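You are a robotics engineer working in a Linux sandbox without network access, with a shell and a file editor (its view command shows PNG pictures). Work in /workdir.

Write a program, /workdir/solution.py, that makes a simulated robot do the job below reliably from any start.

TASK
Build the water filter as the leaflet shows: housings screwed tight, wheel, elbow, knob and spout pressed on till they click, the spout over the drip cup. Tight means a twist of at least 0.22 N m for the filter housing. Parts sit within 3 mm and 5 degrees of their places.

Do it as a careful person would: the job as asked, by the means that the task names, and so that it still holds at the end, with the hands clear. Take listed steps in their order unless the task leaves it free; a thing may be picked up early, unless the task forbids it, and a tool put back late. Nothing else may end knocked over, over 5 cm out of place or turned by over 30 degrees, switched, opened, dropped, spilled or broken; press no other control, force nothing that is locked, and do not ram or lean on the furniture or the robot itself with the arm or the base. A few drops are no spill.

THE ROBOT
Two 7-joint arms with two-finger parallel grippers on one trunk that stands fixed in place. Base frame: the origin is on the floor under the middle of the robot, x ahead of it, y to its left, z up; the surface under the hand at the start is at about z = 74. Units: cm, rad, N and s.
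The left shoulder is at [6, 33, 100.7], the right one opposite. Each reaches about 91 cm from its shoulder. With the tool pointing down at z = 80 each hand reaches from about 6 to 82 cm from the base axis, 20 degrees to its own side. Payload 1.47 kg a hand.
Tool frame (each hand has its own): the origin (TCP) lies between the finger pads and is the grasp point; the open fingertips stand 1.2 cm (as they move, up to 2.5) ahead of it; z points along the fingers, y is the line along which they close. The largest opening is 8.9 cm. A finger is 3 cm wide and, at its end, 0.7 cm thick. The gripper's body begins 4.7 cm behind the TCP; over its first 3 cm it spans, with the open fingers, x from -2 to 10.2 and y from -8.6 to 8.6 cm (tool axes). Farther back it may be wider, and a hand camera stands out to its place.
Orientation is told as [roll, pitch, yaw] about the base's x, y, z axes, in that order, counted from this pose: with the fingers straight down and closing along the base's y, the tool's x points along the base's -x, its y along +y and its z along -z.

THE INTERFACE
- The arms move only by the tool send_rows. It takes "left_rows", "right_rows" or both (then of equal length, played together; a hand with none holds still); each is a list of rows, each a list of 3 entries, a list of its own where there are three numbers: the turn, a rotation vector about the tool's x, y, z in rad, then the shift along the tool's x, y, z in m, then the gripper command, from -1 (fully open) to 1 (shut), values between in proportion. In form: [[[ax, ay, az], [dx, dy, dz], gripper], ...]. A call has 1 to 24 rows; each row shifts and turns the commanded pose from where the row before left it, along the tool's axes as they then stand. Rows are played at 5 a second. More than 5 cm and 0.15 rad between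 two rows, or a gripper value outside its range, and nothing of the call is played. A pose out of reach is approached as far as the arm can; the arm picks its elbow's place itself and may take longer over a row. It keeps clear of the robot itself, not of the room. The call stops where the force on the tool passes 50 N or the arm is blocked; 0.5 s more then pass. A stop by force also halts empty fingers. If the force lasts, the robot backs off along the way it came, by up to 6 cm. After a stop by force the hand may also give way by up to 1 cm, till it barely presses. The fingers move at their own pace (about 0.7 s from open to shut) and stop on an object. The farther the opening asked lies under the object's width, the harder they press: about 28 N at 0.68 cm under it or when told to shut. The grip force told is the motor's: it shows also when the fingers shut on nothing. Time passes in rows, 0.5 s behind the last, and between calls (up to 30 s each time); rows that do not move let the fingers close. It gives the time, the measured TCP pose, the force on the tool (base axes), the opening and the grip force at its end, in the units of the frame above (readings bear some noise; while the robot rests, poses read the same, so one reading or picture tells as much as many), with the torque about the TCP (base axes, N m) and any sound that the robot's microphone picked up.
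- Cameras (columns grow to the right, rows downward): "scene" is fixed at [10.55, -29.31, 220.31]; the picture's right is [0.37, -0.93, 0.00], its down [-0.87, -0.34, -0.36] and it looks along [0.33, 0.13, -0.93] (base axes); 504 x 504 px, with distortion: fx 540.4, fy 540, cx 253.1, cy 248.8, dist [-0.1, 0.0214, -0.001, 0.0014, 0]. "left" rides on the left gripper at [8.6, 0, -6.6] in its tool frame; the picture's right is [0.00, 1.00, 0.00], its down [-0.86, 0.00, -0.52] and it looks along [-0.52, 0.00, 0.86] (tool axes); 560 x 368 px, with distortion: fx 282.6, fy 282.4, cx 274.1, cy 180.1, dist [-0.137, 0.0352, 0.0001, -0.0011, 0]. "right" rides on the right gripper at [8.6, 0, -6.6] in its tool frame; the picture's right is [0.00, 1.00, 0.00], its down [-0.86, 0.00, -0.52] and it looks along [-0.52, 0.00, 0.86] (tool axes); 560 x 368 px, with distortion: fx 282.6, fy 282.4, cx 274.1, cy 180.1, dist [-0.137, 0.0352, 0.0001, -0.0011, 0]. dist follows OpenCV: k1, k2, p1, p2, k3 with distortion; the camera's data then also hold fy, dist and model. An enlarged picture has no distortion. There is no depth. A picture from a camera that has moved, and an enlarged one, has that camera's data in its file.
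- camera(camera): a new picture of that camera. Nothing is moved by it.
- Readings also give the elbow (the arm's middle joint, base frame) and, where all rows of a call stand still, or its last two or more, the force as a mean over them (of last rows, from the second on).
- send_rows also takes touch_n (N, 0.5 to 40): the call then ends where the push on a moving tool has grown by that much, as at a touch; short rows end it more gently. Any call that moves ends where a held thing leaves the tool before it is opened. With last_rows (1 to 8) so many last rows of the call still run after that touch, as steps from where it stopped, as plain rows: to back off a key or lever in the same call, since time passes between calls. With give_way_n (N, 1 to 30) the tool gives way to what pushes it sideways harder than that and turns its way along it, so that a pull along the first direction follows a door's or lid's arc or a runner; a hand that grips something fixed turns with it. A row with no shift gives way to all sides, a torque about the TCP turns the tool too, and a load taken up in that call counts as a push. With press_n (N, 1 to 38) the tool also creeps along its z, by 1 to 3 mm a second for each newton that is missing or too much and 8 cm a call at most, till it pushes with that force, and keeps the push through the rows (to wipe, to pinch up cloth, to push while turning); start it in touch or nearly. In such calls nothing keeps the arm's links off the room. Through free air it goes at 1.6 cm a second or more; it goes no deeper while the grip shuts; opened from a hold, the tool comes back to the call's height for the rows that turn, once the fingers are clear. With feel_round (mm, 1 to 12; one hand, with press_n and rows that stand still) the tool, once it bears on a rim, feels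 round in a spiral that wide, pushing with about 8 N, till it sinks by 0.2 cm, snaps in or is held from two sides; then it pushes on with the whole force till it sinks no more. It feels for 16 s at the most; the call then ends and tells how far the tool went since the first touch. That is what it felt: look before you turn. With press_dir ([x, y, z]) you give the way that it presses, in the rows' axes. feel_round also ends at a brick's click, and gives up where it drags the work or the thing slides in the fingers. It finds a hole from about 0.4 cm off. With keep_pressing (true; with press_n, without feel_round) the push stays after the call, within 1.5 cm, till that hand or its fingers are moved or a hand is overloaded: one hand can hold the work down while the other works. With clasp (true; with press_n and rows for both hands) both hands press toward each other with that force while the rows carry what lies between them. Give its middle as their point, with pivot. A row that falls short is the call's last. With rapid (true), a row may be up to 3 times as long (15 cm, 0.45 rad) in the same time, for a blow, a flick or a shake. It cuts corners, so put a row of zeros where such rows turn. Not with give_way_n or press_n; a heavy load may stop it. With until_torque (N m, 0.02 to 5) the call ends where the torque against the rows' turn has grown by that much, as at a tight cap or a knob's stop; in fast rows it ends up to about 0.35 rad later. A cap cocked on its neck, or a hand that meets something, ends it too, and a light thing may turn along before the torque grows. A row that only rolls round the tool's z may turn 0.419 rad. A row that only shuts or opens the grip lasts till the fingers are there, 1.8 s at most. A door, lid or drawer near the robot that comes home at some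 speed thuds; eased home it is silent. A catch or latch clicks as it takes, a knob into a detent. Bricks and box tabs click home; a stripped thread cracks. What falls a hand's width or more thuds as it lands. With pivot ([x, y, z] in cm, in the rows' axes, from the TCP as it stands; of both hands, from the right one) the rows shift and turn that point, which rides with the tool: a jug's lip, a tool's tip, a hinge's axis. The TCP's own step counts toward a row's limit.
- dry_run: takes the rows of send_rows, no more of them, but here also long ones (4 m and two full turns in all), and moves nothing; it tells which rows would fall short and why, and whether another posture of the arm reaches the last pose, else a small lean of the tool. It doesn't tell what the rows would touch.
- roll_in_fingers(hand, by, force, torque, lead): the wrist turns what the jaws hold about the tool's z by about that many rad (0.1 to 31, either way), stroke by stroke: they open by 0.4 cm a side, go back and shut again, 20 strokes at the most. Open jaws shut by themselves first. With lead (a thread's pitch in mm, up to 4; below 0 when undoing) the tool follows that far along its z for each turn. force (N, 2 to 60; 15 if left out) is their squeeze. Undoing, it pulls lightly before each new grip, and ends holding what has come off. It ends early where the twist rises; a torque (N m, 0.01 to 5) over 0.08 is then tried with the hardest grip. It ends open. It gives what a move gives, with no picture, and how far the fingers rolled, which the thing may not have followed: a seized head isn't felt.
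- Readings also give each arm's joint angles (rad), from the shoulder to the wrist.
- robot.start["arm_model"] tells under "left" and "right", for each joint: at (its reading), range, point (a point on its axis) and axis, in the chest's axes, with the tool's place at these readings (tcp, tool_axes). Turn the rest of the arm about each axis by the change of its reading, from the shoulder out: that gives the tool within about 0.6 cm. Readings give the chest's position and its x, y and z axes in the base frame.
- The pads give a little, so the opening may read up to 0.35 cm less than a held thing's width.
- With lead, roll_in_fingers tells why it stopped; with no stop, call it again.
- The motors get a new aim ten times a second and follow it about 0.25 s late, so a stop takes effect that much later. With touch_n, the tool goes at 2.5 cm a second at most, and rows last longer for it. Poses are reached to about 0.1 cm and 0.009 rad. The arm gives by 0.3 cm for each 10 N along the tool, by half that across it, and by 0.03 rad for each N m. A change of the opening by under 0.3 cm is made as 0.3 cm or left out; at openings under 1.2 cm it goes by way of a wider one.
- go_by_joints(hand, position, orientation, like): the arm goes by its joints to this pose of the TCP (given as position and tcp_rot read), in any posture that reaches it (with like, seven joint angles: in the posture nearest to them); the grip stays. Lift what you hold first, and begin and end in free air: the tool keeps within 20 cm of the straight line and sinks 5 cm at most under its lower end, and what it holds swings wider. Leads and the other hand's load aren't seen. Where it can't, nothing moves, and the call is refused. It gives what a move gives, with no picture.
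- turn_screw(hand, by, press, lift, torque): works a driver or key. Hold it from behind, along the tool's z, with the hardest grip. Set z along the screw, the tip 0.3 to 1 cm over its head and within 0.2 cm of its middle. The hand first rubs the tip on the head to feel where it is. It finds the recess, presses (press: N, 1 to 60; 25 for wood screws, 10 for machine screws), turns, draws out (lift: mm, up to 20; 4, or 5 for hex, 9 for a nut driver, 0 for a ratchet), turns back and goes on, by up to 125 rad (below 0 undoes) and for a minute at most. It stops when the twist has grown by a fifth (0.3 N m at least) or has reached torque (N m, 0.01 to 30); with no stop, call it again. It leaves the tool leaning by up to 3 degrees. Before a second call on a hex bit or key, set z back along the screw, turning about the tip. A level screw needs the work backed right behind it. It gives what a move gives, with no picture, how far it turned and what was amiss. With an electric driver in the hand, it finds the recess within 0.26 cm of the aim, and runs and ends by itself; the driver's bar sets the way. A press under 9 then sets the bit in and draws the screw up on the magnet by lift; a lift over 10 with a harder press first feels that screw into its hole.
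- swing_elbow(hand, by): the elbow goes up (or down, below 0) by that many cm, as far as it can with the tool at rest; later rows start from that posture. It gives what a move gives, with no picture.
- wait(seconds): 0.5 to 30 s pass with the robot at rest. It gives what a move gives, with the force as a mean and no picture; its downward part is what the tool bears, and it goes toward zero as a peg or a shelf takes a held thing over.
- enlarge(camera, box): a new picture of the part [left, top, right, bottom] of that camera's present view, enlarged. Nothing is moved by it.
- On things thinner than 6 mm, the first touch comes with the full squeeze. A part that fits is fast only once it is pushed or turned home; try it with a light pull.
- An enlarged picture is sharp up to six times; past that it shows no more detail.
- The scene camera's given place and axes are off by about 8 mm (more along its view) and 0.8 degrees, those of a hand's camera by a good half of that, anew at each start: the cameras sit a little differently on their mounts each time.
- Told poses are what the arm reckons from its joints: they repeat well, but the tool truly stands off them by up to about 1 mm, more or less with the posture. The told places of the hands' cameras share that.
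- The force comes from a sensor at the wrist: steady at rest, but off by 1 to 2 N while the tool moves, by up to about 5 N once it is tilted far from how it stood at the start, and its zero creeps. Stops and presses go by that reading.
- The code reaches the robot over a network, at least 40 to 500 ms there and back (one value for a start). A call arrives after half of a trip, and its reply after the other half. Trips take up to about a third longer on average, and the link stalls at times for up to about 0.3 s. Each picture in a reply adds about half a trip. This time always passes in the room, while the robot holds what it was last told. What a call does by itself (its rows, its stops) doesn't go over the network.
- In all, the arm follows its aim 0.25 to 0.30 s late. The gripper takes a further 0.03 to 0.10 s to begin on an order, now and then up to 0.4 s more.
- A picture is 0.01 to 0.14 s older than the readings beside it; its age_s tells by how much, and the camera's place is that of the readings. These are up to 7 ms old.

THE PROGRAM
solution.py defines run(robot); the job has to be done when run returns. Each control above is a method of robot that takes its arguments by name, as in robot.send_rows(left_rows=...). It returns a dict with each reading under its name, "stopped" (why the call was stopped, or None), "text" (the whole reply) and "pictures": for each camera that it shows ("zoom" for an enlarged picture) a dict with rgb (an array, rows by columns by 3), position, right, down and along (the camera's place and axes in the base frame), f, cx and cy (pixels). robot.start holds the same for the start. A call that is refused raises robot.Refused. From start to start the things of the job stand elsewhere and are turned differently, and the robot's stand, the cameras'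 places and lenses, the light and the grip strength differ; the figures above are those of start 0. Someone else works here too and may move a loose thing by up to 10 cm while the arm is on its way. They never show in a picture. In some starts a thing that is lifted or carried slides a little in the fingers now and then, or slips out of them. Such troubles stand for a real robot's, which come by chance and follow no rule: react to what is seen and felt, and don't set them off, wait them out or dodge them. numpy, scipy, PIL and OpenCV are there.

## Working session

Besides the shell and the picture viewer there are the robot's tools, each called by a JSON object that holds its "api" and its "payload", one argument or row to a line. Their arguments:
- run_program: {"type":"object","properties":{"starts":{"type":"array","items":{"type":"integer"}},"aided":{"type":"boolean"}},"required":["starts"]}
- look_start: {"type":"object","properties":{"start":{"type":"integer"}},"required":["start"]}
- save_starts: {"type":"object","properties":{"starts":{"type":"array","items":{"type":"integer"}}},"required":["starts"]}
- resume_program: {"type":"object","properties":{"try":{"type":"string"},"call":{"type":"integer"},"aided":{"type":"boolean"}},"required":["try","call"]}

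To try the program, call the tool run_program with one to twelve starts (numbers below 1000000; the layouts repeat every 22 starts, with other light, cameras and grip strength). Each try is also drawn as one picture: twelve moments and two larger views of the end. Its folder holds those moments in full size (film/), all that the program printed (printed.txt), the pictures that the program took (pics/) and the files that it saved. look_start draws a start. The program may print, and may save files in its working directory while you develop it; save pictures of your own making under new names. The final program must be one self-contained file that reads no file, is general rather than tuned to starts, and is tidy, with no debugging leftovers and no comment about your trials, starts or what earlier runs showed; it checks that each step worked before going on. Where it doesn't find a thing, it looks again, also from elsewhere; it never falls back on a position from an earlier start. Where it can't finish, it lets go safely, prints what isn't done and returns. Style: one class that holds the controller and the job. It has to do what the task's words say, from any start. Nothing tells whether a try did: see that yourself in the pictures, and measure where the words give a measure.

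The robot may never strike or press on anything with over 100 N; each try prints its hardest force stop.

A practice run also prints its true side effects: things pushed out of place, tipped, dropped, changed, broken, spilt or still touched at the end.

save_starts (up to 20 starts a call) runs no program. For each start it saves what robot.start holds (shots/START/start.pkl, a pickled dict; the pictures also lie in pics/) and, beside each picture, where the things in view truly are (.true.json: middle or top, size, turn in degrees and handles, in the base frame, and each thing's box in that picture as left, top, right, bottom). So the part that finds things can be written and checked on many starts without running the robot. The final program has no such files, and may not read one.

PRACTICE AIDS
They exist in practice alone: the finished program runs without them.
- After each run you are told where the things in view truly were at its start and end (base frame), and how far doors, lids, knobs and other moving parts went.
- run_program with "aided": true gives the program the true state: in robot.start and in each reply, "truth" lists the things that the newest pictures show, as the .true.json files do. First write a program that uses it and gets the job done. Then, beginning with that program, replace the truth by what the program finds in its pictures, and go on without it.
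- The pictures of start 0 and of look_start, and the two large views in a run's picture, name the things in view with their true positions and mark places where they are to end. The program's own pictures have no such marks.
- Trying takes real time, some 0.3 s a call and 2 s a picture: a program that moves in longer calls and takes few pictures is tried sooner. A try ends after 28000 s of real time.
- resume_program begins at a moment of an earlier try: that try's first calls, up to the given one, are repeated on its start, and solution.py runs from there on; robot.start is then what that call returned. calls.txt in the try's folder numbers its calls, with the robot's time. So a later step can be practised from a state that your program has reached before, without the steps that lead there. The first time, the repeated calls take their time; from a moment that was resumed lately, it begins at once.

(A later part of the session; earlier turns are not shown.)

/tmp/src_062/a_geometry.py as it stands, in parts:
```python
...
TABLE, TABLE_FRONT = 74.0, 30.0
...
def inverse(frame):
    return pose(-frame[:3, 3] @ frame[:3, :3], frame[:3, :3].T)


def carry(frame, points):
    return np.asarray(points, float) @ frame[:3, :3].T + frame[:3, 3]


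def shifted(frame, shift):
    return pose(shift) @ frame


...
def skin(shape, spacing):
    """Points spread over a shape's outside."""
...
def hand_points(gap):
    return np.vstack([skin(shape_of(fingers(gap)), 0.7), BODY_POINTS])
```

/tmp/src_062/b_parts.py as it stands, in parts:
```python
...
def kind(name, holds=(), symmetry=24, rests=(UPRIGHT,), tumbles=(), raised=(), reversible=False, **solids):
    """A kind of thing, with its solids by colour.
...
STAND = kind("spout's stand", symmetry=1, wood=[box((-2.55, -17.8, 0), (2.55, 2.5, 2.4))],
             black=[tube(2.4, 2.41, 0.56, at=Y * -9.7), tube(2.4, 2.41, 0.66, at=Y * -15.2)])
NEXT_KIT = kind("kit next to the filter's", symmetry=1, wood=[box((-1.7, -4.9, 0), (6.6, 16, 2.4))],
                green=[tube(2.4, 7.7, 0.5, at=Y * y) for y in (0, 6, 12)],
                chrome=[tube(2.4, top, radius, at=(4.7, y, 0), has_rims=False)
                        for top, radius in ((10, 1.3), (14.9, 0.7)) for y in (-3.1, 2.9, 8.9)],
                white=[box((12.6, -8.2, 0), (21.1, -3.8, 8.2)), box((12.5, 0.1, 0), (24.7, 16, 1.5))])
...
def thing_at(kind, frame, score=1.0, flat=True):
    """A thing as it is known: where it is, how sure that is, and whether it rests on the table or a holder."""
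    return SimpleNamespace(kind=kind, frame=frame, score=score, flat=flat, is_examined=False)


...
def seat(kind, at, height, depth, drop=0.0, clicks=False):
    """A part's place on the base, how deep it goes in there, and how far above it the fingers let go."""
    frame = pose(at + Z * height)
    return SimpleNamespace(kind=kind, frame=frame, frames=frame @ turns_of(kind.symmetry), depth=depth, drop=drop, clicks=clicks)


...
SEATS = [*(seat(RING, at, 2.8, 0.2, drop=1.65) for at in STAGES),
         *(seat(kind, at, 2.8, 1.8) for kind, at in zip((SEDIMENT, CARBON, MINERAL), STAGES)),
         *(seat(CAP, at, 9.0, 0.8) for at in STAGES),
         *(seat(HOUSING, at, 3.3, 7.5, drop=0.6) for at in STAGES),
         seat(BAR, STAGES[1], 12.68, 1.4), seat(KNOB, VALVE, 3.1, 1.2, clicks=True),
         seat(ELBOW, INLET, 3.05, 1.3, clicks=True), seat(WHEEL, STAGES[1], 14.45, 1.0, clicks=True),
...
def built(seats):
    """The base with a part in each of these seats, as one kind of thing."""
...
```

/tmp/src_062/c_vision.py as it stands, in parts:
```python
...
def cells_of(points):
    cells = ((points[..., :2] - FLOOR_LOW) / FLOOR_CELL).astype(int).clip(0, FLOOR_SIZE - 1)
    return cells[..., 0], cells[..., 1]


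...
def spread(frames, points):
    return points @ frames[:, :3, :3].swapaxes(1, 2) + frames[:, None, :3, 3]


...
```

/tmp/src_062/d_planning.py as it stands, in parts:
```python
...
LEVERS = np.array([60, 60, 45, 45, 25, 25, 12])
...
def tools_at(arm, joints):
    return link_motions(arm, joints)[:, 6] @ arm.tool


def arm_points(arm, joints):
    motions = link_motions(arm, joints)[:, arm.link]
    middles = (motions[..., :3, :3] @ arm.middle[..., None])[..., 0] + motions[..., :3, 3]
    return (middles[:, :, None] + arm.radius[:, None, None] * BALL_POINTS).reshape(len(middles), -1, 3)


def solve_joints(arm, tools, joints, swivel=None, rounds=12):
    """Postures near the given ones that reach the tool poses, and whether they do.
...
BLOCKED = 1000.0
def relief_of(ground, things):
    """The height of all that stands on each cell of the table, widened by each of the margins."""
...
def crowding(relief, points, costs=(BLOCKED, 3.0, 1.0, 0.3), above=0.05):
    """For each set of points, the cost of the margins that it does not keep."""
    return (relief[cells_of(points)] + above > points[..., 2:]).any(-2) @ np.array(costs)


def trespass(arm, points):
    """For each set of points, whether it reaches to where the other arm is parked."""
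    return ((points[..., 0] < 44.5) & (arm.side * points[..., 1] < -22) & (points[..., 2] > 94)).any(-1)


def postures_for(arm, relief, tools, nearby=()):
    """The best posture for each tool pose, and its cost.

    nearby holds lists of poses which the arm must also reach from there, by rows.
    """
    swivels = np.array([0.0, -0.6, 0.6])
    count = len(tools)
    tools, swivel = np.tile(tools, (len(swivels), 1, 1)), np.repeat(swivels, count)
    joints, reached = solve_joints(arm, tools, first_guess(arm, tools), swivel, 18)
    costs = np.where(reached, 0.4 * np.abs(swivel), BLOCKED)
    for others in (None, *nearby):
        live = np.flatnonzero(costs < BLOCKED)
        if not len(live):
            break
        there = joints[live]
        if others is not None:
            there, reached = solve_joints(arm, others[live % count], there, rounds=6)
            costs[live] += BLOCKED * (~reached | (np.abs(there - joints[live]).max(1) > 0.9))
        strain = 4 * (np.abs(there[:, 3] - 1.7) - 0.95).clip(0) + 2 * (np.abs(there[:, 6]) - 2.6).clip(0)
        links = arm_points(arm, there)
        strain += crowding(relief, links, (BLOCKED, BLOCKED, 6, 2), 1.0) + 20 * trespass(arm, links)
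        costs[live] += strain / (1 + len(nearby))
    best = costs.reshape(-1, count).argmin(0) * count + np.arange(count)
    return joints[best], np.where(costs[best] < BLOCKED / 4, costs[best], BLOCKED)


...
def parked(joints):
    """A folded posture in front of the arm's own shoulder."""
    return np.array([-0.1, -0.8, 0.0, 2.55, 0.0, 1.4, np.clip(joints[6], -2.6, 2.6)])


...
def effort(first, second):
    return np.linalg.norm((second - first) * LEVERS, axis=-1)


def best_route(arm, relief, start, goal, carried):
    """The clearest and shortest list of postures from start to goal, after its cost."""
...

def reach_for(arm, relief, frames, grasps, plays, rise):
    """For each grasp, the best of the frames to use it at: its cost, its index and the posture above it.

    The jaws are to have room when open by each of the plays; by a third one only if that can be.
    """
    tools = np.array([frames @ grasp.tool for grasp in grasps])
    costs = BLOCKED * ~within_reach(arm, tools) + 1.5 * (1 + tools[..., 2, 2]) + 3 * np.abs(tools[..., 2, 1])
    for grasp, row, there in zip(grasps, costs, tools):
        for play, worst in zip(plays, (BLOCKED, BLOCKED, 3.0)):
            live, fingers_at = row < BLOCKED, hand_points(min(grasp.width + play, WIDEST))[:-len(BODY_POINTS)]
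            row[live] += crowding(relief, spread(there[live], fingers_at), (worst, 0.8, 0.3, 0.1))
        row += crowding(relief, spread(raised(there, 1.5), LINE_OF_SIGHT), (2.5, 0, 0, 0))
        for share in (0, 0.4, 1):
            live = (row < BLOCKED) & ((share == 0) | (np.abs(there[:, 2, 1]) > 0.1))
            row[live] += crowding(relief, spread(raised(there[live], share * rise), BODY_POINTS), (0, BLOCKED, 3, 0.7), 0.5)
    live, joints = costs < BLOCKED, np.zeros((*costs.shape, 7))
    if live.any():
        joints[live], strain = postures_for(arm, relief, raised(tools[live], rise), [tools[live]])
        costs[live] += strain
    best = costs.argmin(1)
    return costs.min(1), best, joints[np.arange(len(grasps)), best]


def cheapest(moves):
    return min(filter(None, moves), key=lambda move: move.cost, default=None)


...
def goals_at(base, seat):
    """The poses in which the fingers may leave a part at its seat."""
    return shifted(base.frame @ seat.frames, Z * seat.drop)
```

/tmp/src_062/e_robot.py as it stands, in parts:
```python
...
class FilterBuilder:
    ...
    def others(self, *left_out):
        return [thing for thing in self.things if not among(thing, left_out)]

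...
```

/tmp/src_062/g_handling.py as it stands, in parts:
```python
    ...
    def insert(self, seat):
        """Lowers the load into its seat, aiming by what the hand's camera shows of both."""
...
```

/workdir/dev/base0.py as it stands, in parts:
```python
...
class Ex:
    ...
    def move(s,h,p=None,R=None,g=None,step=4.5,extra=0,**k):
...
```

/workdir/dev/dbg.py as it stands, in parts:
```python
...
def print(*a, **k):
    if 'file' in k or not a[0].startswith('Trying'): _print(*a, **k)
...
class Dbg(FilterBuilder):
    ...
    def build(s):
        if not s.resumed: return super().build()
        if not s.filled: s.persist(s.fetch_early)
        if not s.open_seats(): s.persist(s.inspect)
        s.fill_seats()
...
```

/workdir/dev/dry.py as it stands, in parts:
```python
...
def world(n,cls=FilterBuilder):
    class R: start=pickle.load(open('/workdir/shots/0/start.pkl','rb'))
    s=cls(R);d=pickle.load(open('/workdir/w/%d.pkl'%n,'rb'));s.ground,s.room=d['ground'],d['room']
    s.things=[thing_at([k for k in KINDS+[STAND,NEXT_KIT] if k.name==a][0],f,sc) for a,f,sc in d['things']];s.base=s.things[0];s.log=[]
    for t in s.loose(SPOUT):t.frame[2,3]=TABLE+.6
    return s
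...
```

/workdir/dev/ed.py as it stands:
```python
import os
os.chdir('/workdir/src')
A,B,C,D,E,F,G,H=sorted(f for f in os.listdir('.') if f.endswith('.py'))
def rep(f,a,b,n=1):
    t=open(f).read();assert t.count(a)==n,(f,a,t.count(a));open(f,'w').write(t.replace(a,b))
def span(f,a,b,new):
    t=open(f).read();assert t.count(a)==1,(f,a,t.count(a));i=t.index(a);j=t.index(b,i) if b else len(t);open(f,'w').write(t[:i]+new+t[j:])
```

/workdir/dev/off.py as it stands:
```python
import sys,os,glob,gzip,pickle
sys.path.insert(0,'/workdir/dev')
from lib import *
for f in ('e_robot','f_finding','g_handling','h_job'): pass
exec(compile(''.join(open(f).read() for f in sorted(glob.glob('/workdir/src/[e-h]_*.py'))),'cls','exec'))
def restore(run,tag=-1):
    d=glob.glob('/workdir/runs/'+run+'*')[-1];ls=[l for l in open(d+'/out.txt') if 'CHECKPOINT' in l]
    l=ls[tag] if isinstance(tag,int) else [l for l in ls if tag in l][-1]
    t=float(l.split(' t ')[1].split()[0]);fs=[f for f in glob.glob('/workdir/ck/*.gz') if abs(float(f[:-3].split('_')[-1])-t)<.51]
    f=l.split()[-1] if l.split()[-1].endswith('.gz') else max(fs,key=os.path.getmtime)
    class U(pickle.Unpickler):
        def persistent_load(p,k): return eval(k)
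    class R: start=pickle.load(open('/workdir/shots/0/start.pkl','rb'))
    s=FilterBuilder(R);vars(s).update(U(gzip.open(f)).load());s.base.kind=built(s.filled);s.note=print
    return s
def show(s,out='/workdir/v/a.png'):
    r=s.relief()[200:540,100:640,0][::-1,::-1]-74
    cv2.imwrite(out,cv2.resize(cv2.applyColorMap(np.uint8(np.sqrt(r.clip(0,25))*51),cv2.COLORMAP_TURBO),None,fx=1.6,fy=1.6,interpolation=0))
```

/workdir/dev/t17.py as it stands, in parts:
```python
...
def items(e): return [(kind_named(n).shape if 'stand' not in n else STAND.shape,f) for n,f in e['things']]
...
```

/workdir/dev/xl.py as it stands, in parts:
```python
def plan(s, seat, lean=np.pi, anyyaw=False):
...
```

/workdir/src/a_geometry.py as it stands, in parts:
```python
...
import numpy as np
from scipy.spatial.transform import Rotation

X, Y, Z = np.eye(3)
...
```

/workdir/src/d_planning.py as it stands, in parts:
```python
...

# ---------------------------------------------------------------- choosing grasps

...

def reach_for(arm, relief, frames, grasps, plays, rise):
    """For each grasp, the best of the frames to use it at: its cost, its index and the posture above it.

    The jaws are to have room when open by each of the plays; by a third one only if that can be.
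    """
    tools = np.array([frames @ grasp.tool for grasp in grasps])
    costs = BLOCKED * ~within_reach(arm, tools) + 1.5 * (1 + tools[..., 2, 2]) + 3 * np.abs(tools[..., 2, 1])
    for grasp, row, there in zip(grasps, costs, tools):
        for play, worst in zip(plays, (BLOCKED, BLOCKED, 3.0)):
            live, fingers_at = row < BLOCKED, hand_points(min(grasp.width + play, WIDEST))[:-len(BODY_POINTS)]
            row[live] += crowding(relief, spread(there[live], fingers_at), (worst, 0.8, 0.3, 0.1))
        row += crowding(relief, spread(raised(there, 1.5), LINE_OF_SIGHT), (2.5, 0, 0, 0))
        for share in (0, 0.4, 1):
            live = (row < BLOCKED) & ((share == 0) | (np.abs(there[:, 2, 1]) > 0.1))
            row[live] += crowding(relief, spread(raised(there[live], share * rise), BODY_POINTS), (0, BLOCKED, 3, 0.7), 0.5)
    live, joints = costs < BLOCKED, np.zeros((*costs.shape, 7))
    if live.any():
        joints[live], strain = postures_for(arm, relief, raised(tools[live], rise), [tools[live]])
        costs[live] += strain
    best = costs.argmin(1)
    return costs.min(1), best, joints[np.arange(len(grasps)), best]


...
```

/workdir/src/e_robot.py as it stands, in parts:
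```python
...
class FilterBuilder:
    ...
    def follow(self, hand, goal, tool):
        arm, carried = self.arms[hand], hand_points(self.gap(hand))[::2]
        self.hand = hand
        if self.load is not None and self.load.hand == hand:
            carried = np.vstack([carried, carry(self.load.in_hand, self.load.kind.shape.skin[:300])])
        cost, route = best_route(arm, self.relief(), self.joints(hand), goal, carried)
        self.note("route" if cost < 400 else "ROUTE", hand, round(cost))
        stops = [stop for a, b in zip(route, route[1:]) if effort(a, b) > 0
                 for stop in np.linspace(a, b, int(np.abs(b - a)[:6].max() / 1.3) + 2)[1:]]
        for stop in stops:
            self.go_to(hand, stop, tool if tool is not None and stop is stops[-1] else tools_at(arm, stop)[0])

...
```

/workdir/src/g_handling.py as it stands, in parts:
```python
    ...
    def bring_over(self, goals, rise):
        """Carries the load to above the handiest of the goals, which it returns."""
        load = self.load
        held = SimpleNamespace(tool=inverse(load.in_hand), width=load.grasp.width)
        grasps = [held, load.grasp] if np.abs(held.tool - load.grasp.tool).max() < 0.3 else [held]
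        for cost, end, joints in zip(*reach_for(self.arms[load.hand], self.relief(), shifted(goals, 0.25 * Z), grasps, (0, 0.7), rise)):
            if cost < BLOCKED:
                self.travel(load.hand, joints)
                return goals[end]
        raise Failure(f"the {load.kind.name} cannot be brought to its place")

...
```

View /workdir/v/a.png

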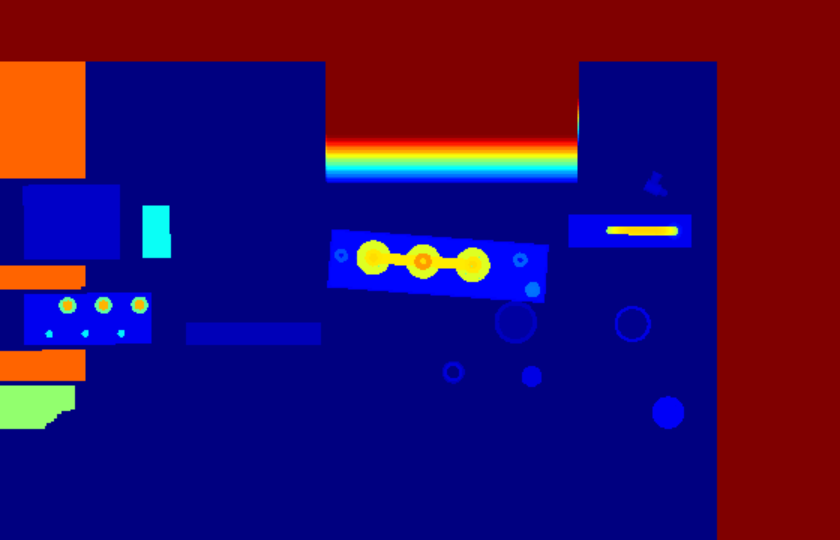

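View /workdir/runs/062_start112/film.png

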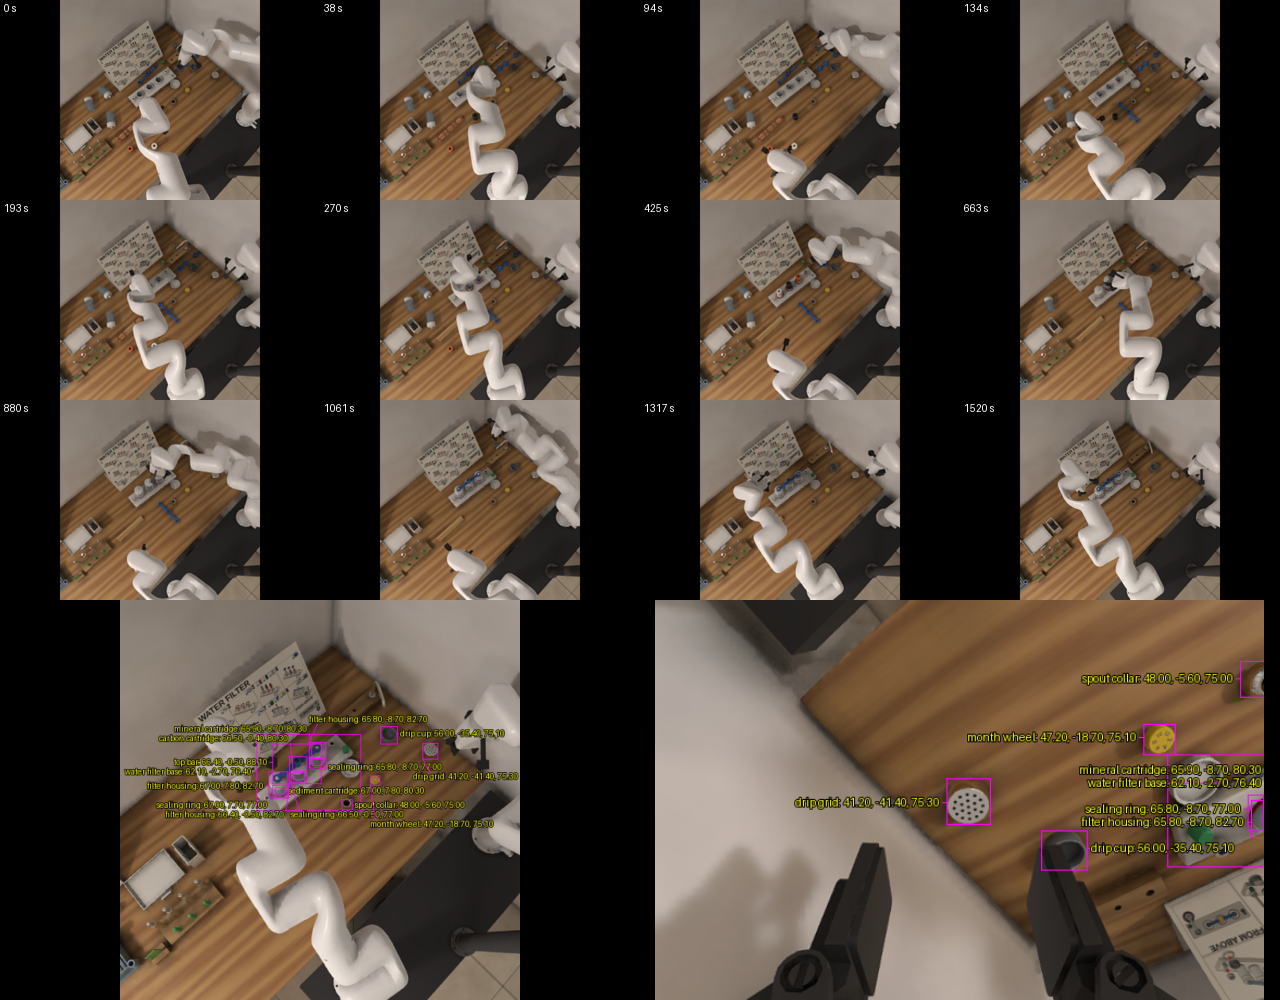

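```bash
cd /workdir; cat > dev/heights.py <<'EOF'
import glob,re,sys,collections
import numpy as np
H=collections.defaultdict(list)
for d in sorted(sum((glob.glob('/workdir/runs/'+a+'*') for a in sys.argv[1:]),[])):
    L=open(d+'/out.txt').read().split('\n')
    part=None;st=0
    for l in L:
        if 'TAKE' in l: part=l.split('TAKE ')[1].split(' cost')[0].rsplit(' ',1)[0].split()[-1];st=1;zs=[]
        m=re.match(r'\d+ (send|go_b).*p \[([^\]]*)\].* g (\S+) (\S+)',l)
        if m and st:
            z=float(m.group(2).split()[2])-74
            if st==1 and float(m.group(4))>15: st=2
            if st>=2 and m.group(1)=='go_b': st=3; zs.append(z)
            elif st==3: H[part].append((max(zs),len(zs),zs[-1]));st=0
for k,v in H.items():
    v=np.array(v); print('%-10s n %3d  top'%(k,len(v)),np.percentile(v[:,0],[10,50,75,90,100]).round(),'end',np.median(v[:,2]).round(),'legs',v[:,1].mean().round(1))
EOF
python dev/heights.py 046 062
```

```text
bar        n  32  top [13. 23. 32. 34. 35.] end 20.0 legs 2.1
ring       n  64  top [10. 10. 12. 14. 17.] end 10.0 legs 1.5
cartridge  n  60  top [14. 18. 35. 37. 39.] end 14.0 legs 1.7
cap        n  59  top [16. 17. 23. 31. 40.] end 16.0 legs 1.9
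housing    n  63  top [24. 30. 38. 47. 61.] end 24.0 legs 3.0
knob       n  20  top [10. 16. 24. 28. 32.] end 10.0 legs 1.8
elbow      n  49  top [27. 32. 34. 50. 55.] end 12.0 legs 2.8
wheel      n  17  top [22. 22. 34. 35. 35.] end 22.0 legs 2.0
collar     n  17  top [14. 17. 24. 31. 34.] end 10.0 legs 2.2
cup        n  18  top [ 7.  8. 20. 29. 57.] end 7.0 legs 1.6
grid       n  22  top [10. 16. 30. 32. 58.] end 10.0 legs 1.9
spout      n  19  top [18. 18. 24. 25. 37.] end 18.0 legs 1.5
```

```bash
cd /workdir; cat dev/dry.sh; cat dev/dry.py
```

```text
export OMP_NUM_THREADS=1; cd /workdir/dev; (timeout 570 python dry.py "${1:-range(22,32)}" > /tmp/w1 2>&1 & timeout 570 python dry.py "${2:-range(32,42)}" > /tmp/w2 2>&1; wait); cat /tmp/w1 /tmp/w2
from off import *
def world(n,cls=FilterBuilder):
    class R: start=pickle.load(open('/workdir/shots/0/start.pkl','rb'))
    s=cls(R);d=pickle.load(open('/workdir/w/%d.pkl'%n,'rb'));s.ground,s.room=d['ground'],d['room']
    s.things=[thing_at([k for k in KINDS+[STAND,NEXT_KIT] if k.name==a][0],f,sc) for a,f,sc in d['things']];s.base=s.things[0];s.log=[]
    for t in s.loose(SPOUT):t.frame[2,3]=TABLE+.6
    return s
def lean(m):return np.degrees(angle_between(m.frame[:3,:3]@m.grasp.tool[:3,2],-Z))
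class Dry(FilterBuilder):
    def take(s,m):
        s.m=m;s.load=m.thing;m.thing.frame=m.frame;s.log.append('%s%s%s%.0f/%.0f'%('ROUGH'*m.grasp.is_rough+'WEAK'*(not m.grasp.is_firm),m.thing.kind.name.split()[-1][:4],m.hand[0].upper(),m.cost,lean(m)))
    def look_again(s,*a):pass
    def examine(s,f):s.things+=f;f[0].is_examined=True
    def inspect(s):return True
    def turn_in_place(s,m,turns):
        s.take(m);m.thing.frame=m.thing.frame@turns[-1];s.load=None;s.log[-1]+='TURN%.0f'%np.degrees(heading(turns[-1][:,0]))
    def lift(s,r):pass
    def set_down(s,goals,depth=0):
        s.load.frame=goals[np.abs(goals-s.m.goal).sum((1,2)).argmin()];s.log[-1]+='>(%.0f,%.0f,t%.0f)'%(*s.load.frame[:2,3],np.degrees(angle_between(s.load.frame[:3,2],Z)));s.load=None
    def put_in(s,move):
        seat=move.seat
        s.take(move);s.load.frame=shifted(move.goal,-Z*(.25+seat.drop));s.fast+=[seat]*seat.clicks;s.load=None
        if move.cost<6 and seat.kind is not ELBOW and seat.kind is not SPOUT and lean(move)<35:s.log.pop()
    def screw_tight(s,h,q):
        s.fast.append(q)
        assert best_move(s.arms,h,s.relief(h),choice=straight_grasps(HOUSING))
    def picture(s,h):pass
    def refit(s,*a):return True
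    def persist(s,step,*a):
        for i in range(10):
            if step(*a):return
        raise Failure('loop')
    def survey(s):pass
if __name__=='__main__':
  for n in eval(sys.argv[1]):
    s=world(n,Dry);t=time.time()
    try:s.build()
    except Failure as e:s.log.append('FAIL %s'%e);show(s,'/workdir/v/f%d.png'%n)
    print(n,'%.0fs'%(time.time()-t),[len(p.frames) for p in s.perches],*s.log,flush=True)
```

```bash
cd /workdir/dev; head -12 off.py; cat > rec.py <<'EOF'
from dry import *
REC=[]
class Rec(Dry):
    def rec(s,goals,rise):
        m=s.m
        REC.append(dict(n=s.n,filled=len(s.filled),things=[(t.kind.name,t.frame.copy()) for t in s.others(s.load,s.base)],hand=m.hand,start=m.joints,goals=goals,rise=rise,grasp=m.grasp,kind=m.thing.kind.name))
    def set_down(s,goals,depth=0):
        s.rec(goals,3);super().set_down(goals)
    def put_in(s,move):
        s.m=move;s.load=move.thing;s.rec(goals_at(s.base,move.seat),move.seat.depth+2.5);super().put_in(move)
for n in eval(sys.argv[1]):
    s=world(n,Rec);s.n=n;t=time.time()
    try:s.build()
    except Failure as e:s.log.append('FAIL %s'%e)
    print(n,'%.0fs'%(time.time()-t),*s.log,flush=True)
pickle.dump(REC,open('/tmp/rec_%s.pkl'%sys.argv[2],'wb'))
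EOF
export OMP_NUM_THREADS=1; (timeout 570 python rec.py "range(22,32)" a > /tmp/w1 2>&1 & timeout 570 python rec.py "range(32,42)" b > /tmp/w2 2>&1; wait); cat /tmp/w1 /tmp/w2 | cut -c1-330
```

```text
import sys,os,glob,gzip,pickle
sys.path.insert(0,'/workdir/dev')
from lib import *
for f in ('e_robot','f_finding','g_handling','h_job'): pass
exec(compile(''.join(open(f).read() for f in sorted(glob.glob('/workdir/src/[e-h]_*.py'))),'cls','exec'))
def restore(run,tag=-1):
    d=glob.glob('/workdir/runs/'+run+'*')[-1];ls=[l for l in open(d+'/out.txt') if 'CHECKPOINT' in l]
    l=ls[tag] if isinstance(tag,int) else [l for l in ls if tag in l][-1]
    t=float(l.split(' t ')[1].split()[0]);fs=[f for f in glob.glob('/workdir/ck/*.gz') if abs(float(f[:-3].split('_')[-1])-t)<.51]
    f=l.split()[-1] if l.split()[-1].endswith('.gz') else max(fs,key=os.path.getmtime)
    class U(pickle.Unpickler):
        def persistent_load(p,k): return eval(k)
22 19s barL3/45>(39,4,t0) cartL2/45 housL3/60 housR4/60 housL7/33 elboR11/15 elboL3/30 gridR2/30>(44,0,t0) spouR7/15
23 29s barR2/15>(46,2,t0) ringL0/0>(38,18,t0) housL3/60 housL7/30 elboR3/0>(46,-1,t90) elboR10/15 elboL3/15 wheeR6/15 WEAKspouR2/15TURN68 spouR2/15
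24 42s barL2/30>(45,2,t0) housL3/60 housL5/15>(37,-12,t90) housL3/60 WEAKspouR2/0TURN60 ROUGHelboR8/30>(41,-1,t90) elboR10/15 elboL2/15 gridR1/15>(44,-0,t0) spouR2/15
25 22s barR1/15>(45,4,t0) elboR10/15 elboL2/15 gridR2/15>(44,-0,t0) WEAKspouR2/0TURN-68 spouR1/15
26 36s barL2/30>(54,3,t0) housL3/60 housL3/60 WEAKspouR3/15TURN60 elboR9/0>(46,-1,t90) elboR10/15 elboL2/15 wheeR9/30 spouR2/15
27 36s housR3/45 housL6/33 spouR1/15TURN-30 elboR15/15 elboR2/15 spouR1/15TURN60 gridR2/15>(45,10,t0) spouR1/15
28 38s barL1/15>(39,-13,t0) housL2/60 housL8/33>(50,2,t90) housR2/60 WEAKspouR2/15TURN60 ROUGHelboR9/0>(46,1,t90) elboL11/60 elboL3/15 cupR12/30 gridR1/15>(44,0,t0) spouR2/15
29 28s barL2/30>(44,-1,t0) ringL0/0>(52,11,t0) cartL2/45 capR4/45 housL3/60 housL9/30 WEAKspouR2/0TURN60 elboR11/45 elboL2/15 spouR1/15
30 24s housL3/45 elboR10/0 elboL2/15 WEAKspouR3/15TURN68 WEAKspouR3/30TURN15 cupR11/45 spouR9/15
31 28s housL7/33>(39,3,t90) housL3/60 elboR10/15 elboL2/15 spouR6/15
32 31s WEAKspouR2/0TURN22 capR4/60 housL3/60 housL6/30 elboR9/0 elboL5/0 WEAKspouR3/0TURN-90 spouR8/15
33 21s housL3/45 housL3/45 housL6/30>(43,-5,t90) housL3/60 elboL9/0 elboR2/15 WEAKspouR2/15TURN68 spouR2/15
34 39s WEAKspouR3/15TURN60 capR5/60 housR2/60 housL6/30 elboR3/15>(46,10,t90) elboL9/0 elboR8/0 spouR2/15
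35 36s barL2/15>(52,-0,t0) housL3/45 housL7/30 elboR14/15>(45,6,t90) elboR10/15 elboL2/15 WEAKspouR4/45TURN68 spouR6/15
36 40s barL2/15>(44,-0,t0) knobL2/15>(52,0,t0) capR4/45 housR3/60 housL7/33 elboR4/15>(46,2,t90) elboR10/15 elboL2/15 spouR7/15
37 45s elboR11/30>(43,-1,t90) cartL3/45 elboR10/15 elboL2/15 WEAKspouR2/0TURN60 spouR2/15
38 52s barR1/0>(44,-1,t0) housL2/60 housL3/60 housL6/15 elboR3/0>(46,2,t90) elboR10/15 elboL2/15 WEAKspouR3/0TURN-68 FAIL no hand can get at the spout collar
39 41s housL9/30 housL6/15>(48,4,t90) housL2/60 elboR10/15 elboL3/15 WEAKspouR3/15TURN68 WEAKspouR3/15TURN15 ROUGHwheeR10/15>(44,1,t0) WEAKspouR5/45TURN-23 spouR3/15
40 20s cartL3/45 capR9/60 housR3/60 housL3/60 housL9/15 ROUGHelboR5/0>(42,-1,t90) elboR10/15 elboL3/30 WEAKspouR2/0TURN60 spouR2/15
41 56s barL1/15>(46,-6,t0) capR3/45 housL6/47>(48,7,t90) housL3/60 WEAKspouR3/30TURN68 elboR6/15>(46,2,t90) elboR10/15 elboL2/15 WEAKspouR2/15TURN-68 WEAKspouR3/30TURN68 gridR1/15>(44,0,t0) spouR3/15
```

```bash
cd /workdir/dev; cat > rb.py <<'EOF'
from dry import *
ALL=KINDS+[STAND,NEXT_KIT]
KN={k.name:k for k in ALL}
def cases(step=1,first=0):
    R=pickle.load(open('/tmp/rec_a.pkl','rb'))+pickle.load(open('/tmp/rec_b.pkl','rb'))
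    W={}
    for r in R[first::step]:
        if r['n'] not in W: W={r['n']:world(r['n'])}
        s=W[r['n']]
        base=thing_at(BUILT[r['filled']],s.base.frame)
        relief=relief_of(s.ground,[base]+[thing_at(KN[a],f) for a,f in r['things']])
        arm=s.arms[r['hand']];g=r['grasp'];kind=KN[r['kind']]
        yield r,arm,relief,g,kind
BUILT=[built(SEATS[:i]) for i in range(21)]
def measure(arm,relief,route,carried,load):
    steps=np.vstack([np.linspace(a,b,int(effort(a,b)/1)+2)[1:] for a,b in zip(route,route[1:]) if effort(a,b)>0]+[route[-1][None]])
    T=tools_at(arm,steps);pts=spread(T,carried);z=spread(T,load)[...,2].min(1)-TABLE
    links=arm_points(arm,steps)
    h=(relief[cells_of(pts)]+1.0>pts[...,2:]).any((0,1));l=(relief[cells_of(links)]+1.5>links[...,2:]).any((0,1))
    return [z.max(),z.mean(),len(steps),sum(effort(a,b)>0 for a,b in zip(route,route[1:])),*h,*l]
def bench(plan,step=1,first=0,pick=None):
    out={};t=0
    for r,arm,relief,g,kind in cases(step,first):
        load=carry(inverse(g.tool),kind.shape.skin[:300]);carried=np.vstack([hand_points(g.width)[::2],load])
        t0=time.process_time();cost,route=plan(arm,relief,r,g,carried,load);t=time.process_time()-t0
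        if route is None: continue
        out.setdefault(kind.name.split()[-1],[]).append(measure(arm,relief,route,carried,load)+[t])
    out['ALL']=sum(out.values(),[])
    for k,v in out.items():
        v=np.array(v,float);print('%-10s n %3d top'%(k,len(v)),np.percentile(v[:,0],[50,75,90,100]).round(),'mean z %.1f len %.0f legs %.1f'%((v[:,1]*v[:,2]).sum()/v[:,2].sum(),v[:,2].mean(),v[:,3].mean()),'hand',v[:,4:8].sum(0),'links',v[:,8:12].sum(0),'t %.2f/%.1f'%(v[:,-1].mean(),v[:,-1].max()))
def old(arm,relief,r,g,carried,load):
    costs,ends,joints=reach_for(arm,relief,shifted(r['goals'],0.25*Z),[g],(0,0.7),r['rise'])
    if costs[0]>=BLOCKED: return 0,None
    return best_route(arm,relief,r['start'],joints[0],carried)
if __name__=='__main__': bench(old,2)
EOF
time python rb.py
```

```text
bar        n  12 top [19. 23. 28. 30.] mean z 14.3 len 80 legs 2.0 hand [0. 0. 0. 0.] links [0. 0. 0. 0.] t 0.14/0.4
ring       n  32 top [ 9. 10. 11. 13.] mean z 8.9 len 78 legs 1.1 hand [0. 0. 0. 0.] links [0. 0. 0. 0.] t 0.06/0.1
cartridge  n  30 top [ 9. 27. 31. 32.] mean z 11.2 len 72 legs 1.5 hand [0. 0. 0. 1.] links [0. 0. 0. 0.] t 0.06/0.2
cap        n  30 top [13. 19. 22. 30.] mean z 12.9 len 80 legs 1.7 hand [0. 0. 0. 1.] links [0. 0. 0. 0.] t 0.14/0.3
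housing    n  34 top [20. 29. 37. 54.] mean z 16.1 len 94 legs 2.2 hand [0. 0. 0. 1.] links [0. 0. 0. 0.] t 0.20/0.4
knob       n  13 top [13. 13. 26. 30.] mean z 11.0 len 73 legs 1.6 hand [0. 0. 0. 2.] links [0. 0. 0. 0.] t 0.14/0.2
elbow      n  24 top [26. 29. 31. 49.] mean z 17.9 len 79 legs 2.0 hand [ 0.  0.  3. 12.] links [0. 0. 0. 2.] t 0.20/0.4
collar     n   8 top [13. 23. 27. 29.] mean z 14.3 len 84 legs 2.1 hand [0. 0. 0. 0.] links [0. 0. 0. 0.] t 0.19/0.3
grid       n  11 top [13. 28. 31. 46.] mean z 13.8 len 88 legs 1.7 hand [0. 0. 0. 0.] links [0. 0. 0. 0.] t 0.19/0.3
spout      n  11 top [ 8. 11. 14. 14.] mean z 7.6 len 52 legs 1.3 hand [0. 0. 0. 3.] links [0. 0. 0. 2.] t 0.08/0.1
wheel      n  11 top [24. 29. 30. 32.] mean z 17.1 len 72 legs 1.7 hand [0. 0. 0. 1.] links [0. 0. 0. 0.] t 0.16/0.4
cup        n  11 top [ 7. 10. 18. 54.] mean z 12.1 len 65 legs 1.4 hand [ 0.  0.  1. 11.] links [0. 0. 0. 0.] t 0.27/0.5
ALL        n 227 top [14. 24. 30. 54.] mean z 13.3 len 78 legs 1.7 hand [ 0.  0.  4. 32.] links [0. 0. 0. 4.] t 0.14/0.5
real	0m34.711s
user	0m52.691s
sys	0m0.139s
```

```bash
cd /workdir/dev; cat > rb2.py <<'EOF'
from rb import *
from scipy.sparse.csgraph import dijkstra
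src=open('/workdir/src/d_planning.py').read()
f=src[src.index('def reach_for'):src.index('def cheapest')].replace('plays, rise):','plays, rise, start=None, W=60):').replace('costs[live] += strain','costs[live] += strain + (0 if start is None else effort(start, joints[live]) / W)')
exec(f)
def ways_out(arm, joints):
    tool, home = tools_at(arm, [joints, parked(joints)])
    inward = (home - tool)[:3, 3] * [1, 1, 0]
    tools = np.array([shifted(tool, Z * up + inward * share) for up, share in OUT])
    postures, reached = solve_joints(arm, tools, joints, rounds=8)
    unswivelled = [joints * (1, 1, 0, 1, 1, 1, 1) - (0, lift, 0, 0, 0, 0, 0) for lift in (0.3, 0.6)]
    return [*postures[reached], *unswivelled, parked(joints)]
def ways_between(arm,start,goal):
    first,last=tools_at(arm,[start,goal])[:,:3,3]
    rows=np.array(list(product(SHARES,NEAR,UPS)))
    seeds=start+rows[:,:1]*(goal-start)
    tools=tools_at(arm,seeds)
    tools[:,:3,3]=first+rows[:,:1]*(last-first)-rows[:,1:2]*X
    tools[:,2,3]=min(first[2],last[2])+rows[:,2]
    postures, reached = solve_joints(arm, tools, seeds, rounds=8)
    return postures[reached]
def new_route(arm, relief, start, goal, carried, care):
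    stops=np.array([start,*ways_out(arm,start),*ways_between(arm,start,goal),*ways_out(arm,goal),goal])
    def toll(tools): return 1+care*((tools[...,2,3]-TABLE)/20)**2
    lengths=effort(stops[:,None],stops);tolls=toll(tools_at(arm,stops))
    costs=lengths*(tolls[:,None]+tolls)/2+LEG
    known=np.eye(len(stops),dtype=bool)
    while True:
        total,before=dijkstra(costs,indices=0,return_predecessors=True)
        route=[len(stops)-1]
        while route[0]: route.insert(0,before[route[0]])
        fresh=[leg for leg in zip(route,route[1:]) if not known[leg]]
        if not fresh: return total[-1],stops[route]
        for a,b in fresh:
            steps=np.linspace(stops[a],stops[b],int(lengths[a,b]/2.5)+2)[1:]
            tools=tools_at(arm,steps)
            hand,links=spread(tools,carried),arm_points(arm,steps)
            c=crowding(relief, hand, (BLOCKED, 60, 25, 10), 1.5) + crowding(relief, links, (BLOCKED, 200, 25, 5), 2.0)+60*trespass(arm, np.hstack([hand, links]))
            costs[a,b]=lengths[a,b]*toll(tools).mean()+LEG+c.sum()*(1+care);known[a,b]=True
def new(arm,relief,r,g,carried,load):
    costs,ends,joints=reach_for(arm,relief,shifted(r['goals'],0.25*Z),[g],(0,0.7),r['rise'],r['start'],W)
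    if costs[0]>=BLOCKED: return 0,None
    return new_route(arm,relief,r['start'],joints[0],carried,CARE)
OUT=((3,0),(6, 0), (10,0),(14, 0), (6, 0.15), (14, 0.15), (22, 0.15), (14, 0.4), (24, 0.4))
SHARES=(.25,.5,.75);NEAR=(0,12);UPS=(0,5,10,15);LEG=12;CARE=1;W=60
exec(sys.argv[1])
bench(new,2)
EOF
export OMP_NUM_THREADS=1; (python rb2.py "pass" > /tmp/w1 2>&1 & python rb2.py "W=1e9" > /tmp/w2 2>&1; wait); cat /tmp/w1; tail -1 /tmp/w2
```

```text
bar        n  12 top [17. 17. 17. 17.] mean z 11.8 len 67 legs 2.0 hand [0. 0. 0. 0.] links [0. 0. 0. 0.] t 0.06/0.1
ring       n  32 top [ 9.  9. 10. 11.] mean z 8.5 len 61 legs 1.1 hand [0. 0. 0. 0.] links [0. 0. 0. 0.] t 0.03/0.1
cartridge  n  30 top [ 9. 13. 17. 31.] mean z 9.2 len 59 legs 1.7 hand [0. 0. 0. 2.] links [0. 0. 0. 0.] t 0.06/0.2
cap        n  30 top [13. 13. 13. 17.] mean z 10.8 len 56 legs 1.7 hand [0. 0. 0. 2.] links [0. 0. 0. 0.] t 0.05/0.2
housing    n  34 top [17. 18. 21. 38.] mean z 11.8 len 80 legs 2.8 hand [0. 0. 0. 1.] links [0. 0. 0. 0.] t 0.19/0.6
knob       n  13 top [ 7. 12. 16. 17.] mean z 8.3 len 56 legs 1.8 hand [0. 0. 0. 2.] links [0. 0. 0. 0.] t 0.06/0.2
elbow      n  24 top [20. 21. 21. 28.] mean z 12.9 len 68 legs 2.5 hand [ 0.  0.  3. 12.] links [0. 0. 0. 1.] t 0.11/0.6
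collar     n   8 top [ 8. 13. 16. 22.] mean z 9.0 len 79 legs 2.1 hand [0. 0. 0. 0.] links [0. 0. 0. 0.] t 0.08/0.2
grid       n  11 top [ 8. 17. 18. 21.] mean z 9.9 len 75 legs 1.8 hand [0. 0. 0. 0.] links [0. 0. 0. 0.] t 0.17/0.5
spout      n  11 top [8. 8. 8. 8.] mean z 6.7 len 50 legs 1.3 hand [0. 0. 0. 3.] links [0. 0. 0. 2.] t 0.02/0.0
wheel      n  11 top [18. 18. 18. 18.] mean z 13.5 len 61 legs 1.8 hand [0. 0. 0. 2.] links [0. 0. 0. 0.] t 0.08/0.3
cup        n  11 top [ 8. 10. 18. 19.] mean z 9.4 len 66 legs 1.5 hand [ 0.  0.  1. 11.] links [0. 0. 0. 0.] t 0.18/0.6
ALL        n 227 top [13. 17. 20. 38.] mean z 10.4 len 65 legs 1.9 hand [ 0.  0.  4. 35.] links [0. 0. 0. 3.] t 0.09/0.6
ALL        n 227 top [13. 17. 20. 38.] mean z 10.4 len 65 legs 1.9 hand [ 0.  0.  4. 36.] links [0. 0. 0. 3.] t 0.09/0.6
```

```bash
cd /workdir/dev; cat > e77.py <<'EOF'
from ed import *
rep(A, 'from scipy.spatial.transform import Rotation\n', 'from scipy.sparse.csgraph import dijkstra\nfrom scipy.spatial.transform import Rotation\n')
span(D, 'def ways_out(arm, joints):', '# ---------------------------------------------------------------- choosing grasps', '''def ways_out(arm, joints):
    """Postures through which a move can leave or reach this one: higher, nearer the shoulder, or with the elbow upright."""
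    tool, home = tools_at(arm, [joints, parked(joints)])
    inward = (home - tool)[:3, 3] * [1, 1, 0]
    tools = np.array([shifted(tool, Z * up + inward * share) for up, share in (
        (3, 0), (6, 0), (10, 0), (14, 0), (6, 0.15), (14, 0.15), (22, 0.15), (14, 0.4), (24, 0.4))])
    postures, reached = solve_joints(arm, tools, joints, rounds=8)
    unswivelled = [joints * (1, 1, 0, 1, 1, 1, 1) - (0, lift, 0, 0, 0, 0, 0) for lift in (0.3, 0.6)]
    return [*postures[reached], *unswivelled, parked(joints)]


def ways_between(arm, start, goal):
    """Postures on the way from one to another, with the tool at several heights, also nearer to the robot."""
    first, last = tools_at(arm, [start, goal])[:, :3, 3]
    shares, nearer, rises = np.hsplit(np.array(list(product((0.25, 0.5, 0.75), (0, 12), (0, 5, 10, 15)))), 3)
    seeds = start + shares * (goal - start)
    tools = tools_at(arm, seeds)
    tools[:, :3, 3] = (first + shares * (last - first)) * (1, 1, 0) - nearer * X + (min(first[2], last[2]) + rises) * Z
    postures, reached = solve_joints(arm, tools, seeds, rounds=8)
    return postures[reached]


def effort(first, second):
    return np.linalg.norm((second - first) * LEVERS, axis=-1)


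def hazard(tools):
    """How bad it would be to lose a part at each tool pose: high up, or near the rims of the table."""
    offside = (np.abs(tools[..., :2, 3] - (55, 0)) - (12, 30)).clip(0)
    return ((tools[..., 2, 3] - TABLE) / 20) ** 2 + ((offside / 12) ** 2).sum(-1)


def best_route(arm, relief, start, goal, carried, is_loaded):
    """The clearest and shortest list of postures from start to goal, after its cost; with a load, a low one.

    A leg counts as clear till it is part of the best route; only then is it checked.
    """
    stops = np.array([start, *ways_out(arm, start), *ways_between(arm, start, goal), *ways_out(arm, goal), goal])
    lengths, hazards = effort(stops[:, None], stops), is_loaded * hazard(tools_at(arm, stops))
    costs, is_checked = 12 + lengths * (1 + (hazards[:, None] + hazards) / 2), np.zeros(lengths.shape, bool)
    while True:
        totals, before = dijkstra(costs, indices=0, return_predecessors=True)
        route = [len(stops) - 1]
        while route[0]:
            route.insert(0, before[route[0]])
        unchecked = [leg for leg in zip(route, route[1:]) if not is_checked[leg]]
        if not unchecked:
            return totals[-1], stops[route]
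        for leg in unchecked:
            steps = np.linspace(*stops[list(leg)], int(lengths[leg] / 2.5) + 2)[1:]
            tools, links = tools_at(arm, steps), arm_points(arm, steps)
            hand = spread(tools, carried)
            risks = (crowding(relief, hand, (BLOCKED, 60, 25, 10), 1.5) + crowding(relief, hand, (0, 0, 0, 2), 3.5)
                     + crowding(relief, links, (BLOCKED, 200, 25, 5), 2.0) + 60 * trespass(arm, np.hstack([hand, links])))
            costs[leg] = 12 + lengths[leg] * (1 + is_loaded * hazard(tools).mean()) + (1 + is_loaded) * risks.sum()
            is_checked[leg] = True


''')
rep(D, 'def reach_for(arm, relief, frames, grasps, plays, rise):', 'def reach_for(arm, relief, frames, grasps, plays, rise, start=None):')
rep(D, '''    The jaws are to have room when open by each of the plays; by a third one only if that can be.
''', '''    The jaws are to have room when open by each of the plays; by a third one only if that can be.
    With a posture to start from, the nearer frames are the better.
''')
rep(D, '        costs[live] += strain\n    best = costs.argmin(1)', '        costs[live] += strain + (0 if start is None else effort(start, joints[live]) / 150)\n    best = costs.argmin(1)')
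rep(E, '''        if self.load is not None and self.load.hand == hand:
            carried''', '''        is_loaded = self.load is not None and self.load.hand == hand
        if is_loaded:
            carried''')
rep(E, 'self.joints(hand), goal, carried)', 'self.joints(hand), goal, carried, is_loaded)')
rep(E, '"route" if cost < 400 else', '"route" if cost < 400 + 400 * is_loaded else')
rep(G, '''        for cost, end, joints in zip(*reach_for(self.arms[load.hand], self.relief(), shifted(goals, 0.25 * Z), grasps, (0, 0.7), rise)):
''', '''        arm, start = self.arms[load.hand], self.joints(load.hand)
        for cost, end, joints in zip(*reach_for(arm, self.relief(), shifted(goals, 0.25 * Z), grasps, (0, 0.7), rise, start)):
''')
EOF
python e77.py; cat > rb3.py <<'EOF'
from rb import *
def new(arm,relief,r,g,carried,load):
    costs,ends,joints=reach_for(arm,relief,shifted(r['goals'],0.25*Z),[g],(0,0.7),r['rise'],r['start'])
    if costs[0]>=BLOCKED: return 0,None
    return best_route(arm,relief,r['start'],joints[0],carried,LOADED)
LOADED=eval(sys.argv[1])
bench(new,1)
EOF
export OMP_NUM_THREADS=1; (python rb3.py True > /tmp/w1 2>&1 & python rb3.py False > /tmp/w2 2>&1; wait); cat /tmp/w1; tail -1 /tmp/w2
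```

```text
bar        n  31 top [21. 22. 22. 22.] mean z 12.8 len 72 legs 2.1 hand [0. 0. 0. 0.] links [0. 0. 0. 0.] t 0.12/0.3
ring       n  62 top [10. 12. 12. 17.] mean z 9.4 len 63 legs 1.6 hand [0. 0. 0. 0.] links [0. 0. 0. 0.] t 0.07/0.2
cartridge  n  60 top [12. 17. 17. 29.] mean z 9.8 len 62 legs 1.8 hand [0. 0. 0. 1.] links [0. 0. 0. 0.] t 0.08/0.3
cap        n  60 top [17. 17. 17. 31.] mean z 12.0 len 57 legs 2.0 hand [0. 0. 1. 4.] links [0. 0. 0. 0.] t 0.09/0.4
housing    n  66 top [17. 20. 20. 38.] mean z 11.4 len 84 legs 2.9 hand [0. 0. 0. 3.] links [0. 0. 0. 0.] t 0.27/0.9
knob       n  21 top [12. 13. 17. 22.] mean z 9.6 len 61 legs 1.7 hand [0. 0. 0. 2.] links [0. 0. 0. 0.] t 0.10/0.4
elbow      n  51 top [21. 21. 22. 29.] mean z 13.5 len 72 legs 2.6 hand [ 0.  0.  7. 23.] links [0. 0. 0. 1.] t 0.20/0.9
wheel      n  21 top [21. 22. 22. 22.] mean z 15.1 len 61 legs 2.2 hand [0. 0. 0. 2.] links [0. 0. 0. 0.] t 0.14/0.5
collar     n  19 top [13. 13. 17. 22.] mean z 10.3 len 67 legs 2.4 hand [0. 0. 0. 1.] links [0. 0. 0. 0.] t 0.11/0.2
cup        n  19 top [10. 14. 19. 21.] mean z 9.9 len 67 legs 1.8 hand [ 1.  1.  2. 18.] links [0. 0. 0. 0.] t 0.26/1.0
grid       n  25 top [ 8. 13. 20. 21.] mean z 9.3 len 64 legs 1.9 hand [0. 0. 0. 0.] links [0. 0. 0. 1.] t 0.17/0.7
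spout      n  19 top [ 8.  8. 13. 27.] mean z 8.1 len 56 legs 1.7 hand [0. 0. 0. 5.] links [0. 0. 0. 2.] t 0.04/0.3
ALL        n 454 top [14. 18. 21. 38.] mean z 11.1 len 67 legs 2.1 hand [ 1.  1. 10. 59.] links [0. 0. 0. 4.] t 0.14/1.0
ALL        n 454 top [17. 22. 29. 54.] mean z 13.2 len 67 legs 1.8 hand [ 1.  1. 13. 55.] links [0. 0. 0. 5.] t 0.13/1.0
```

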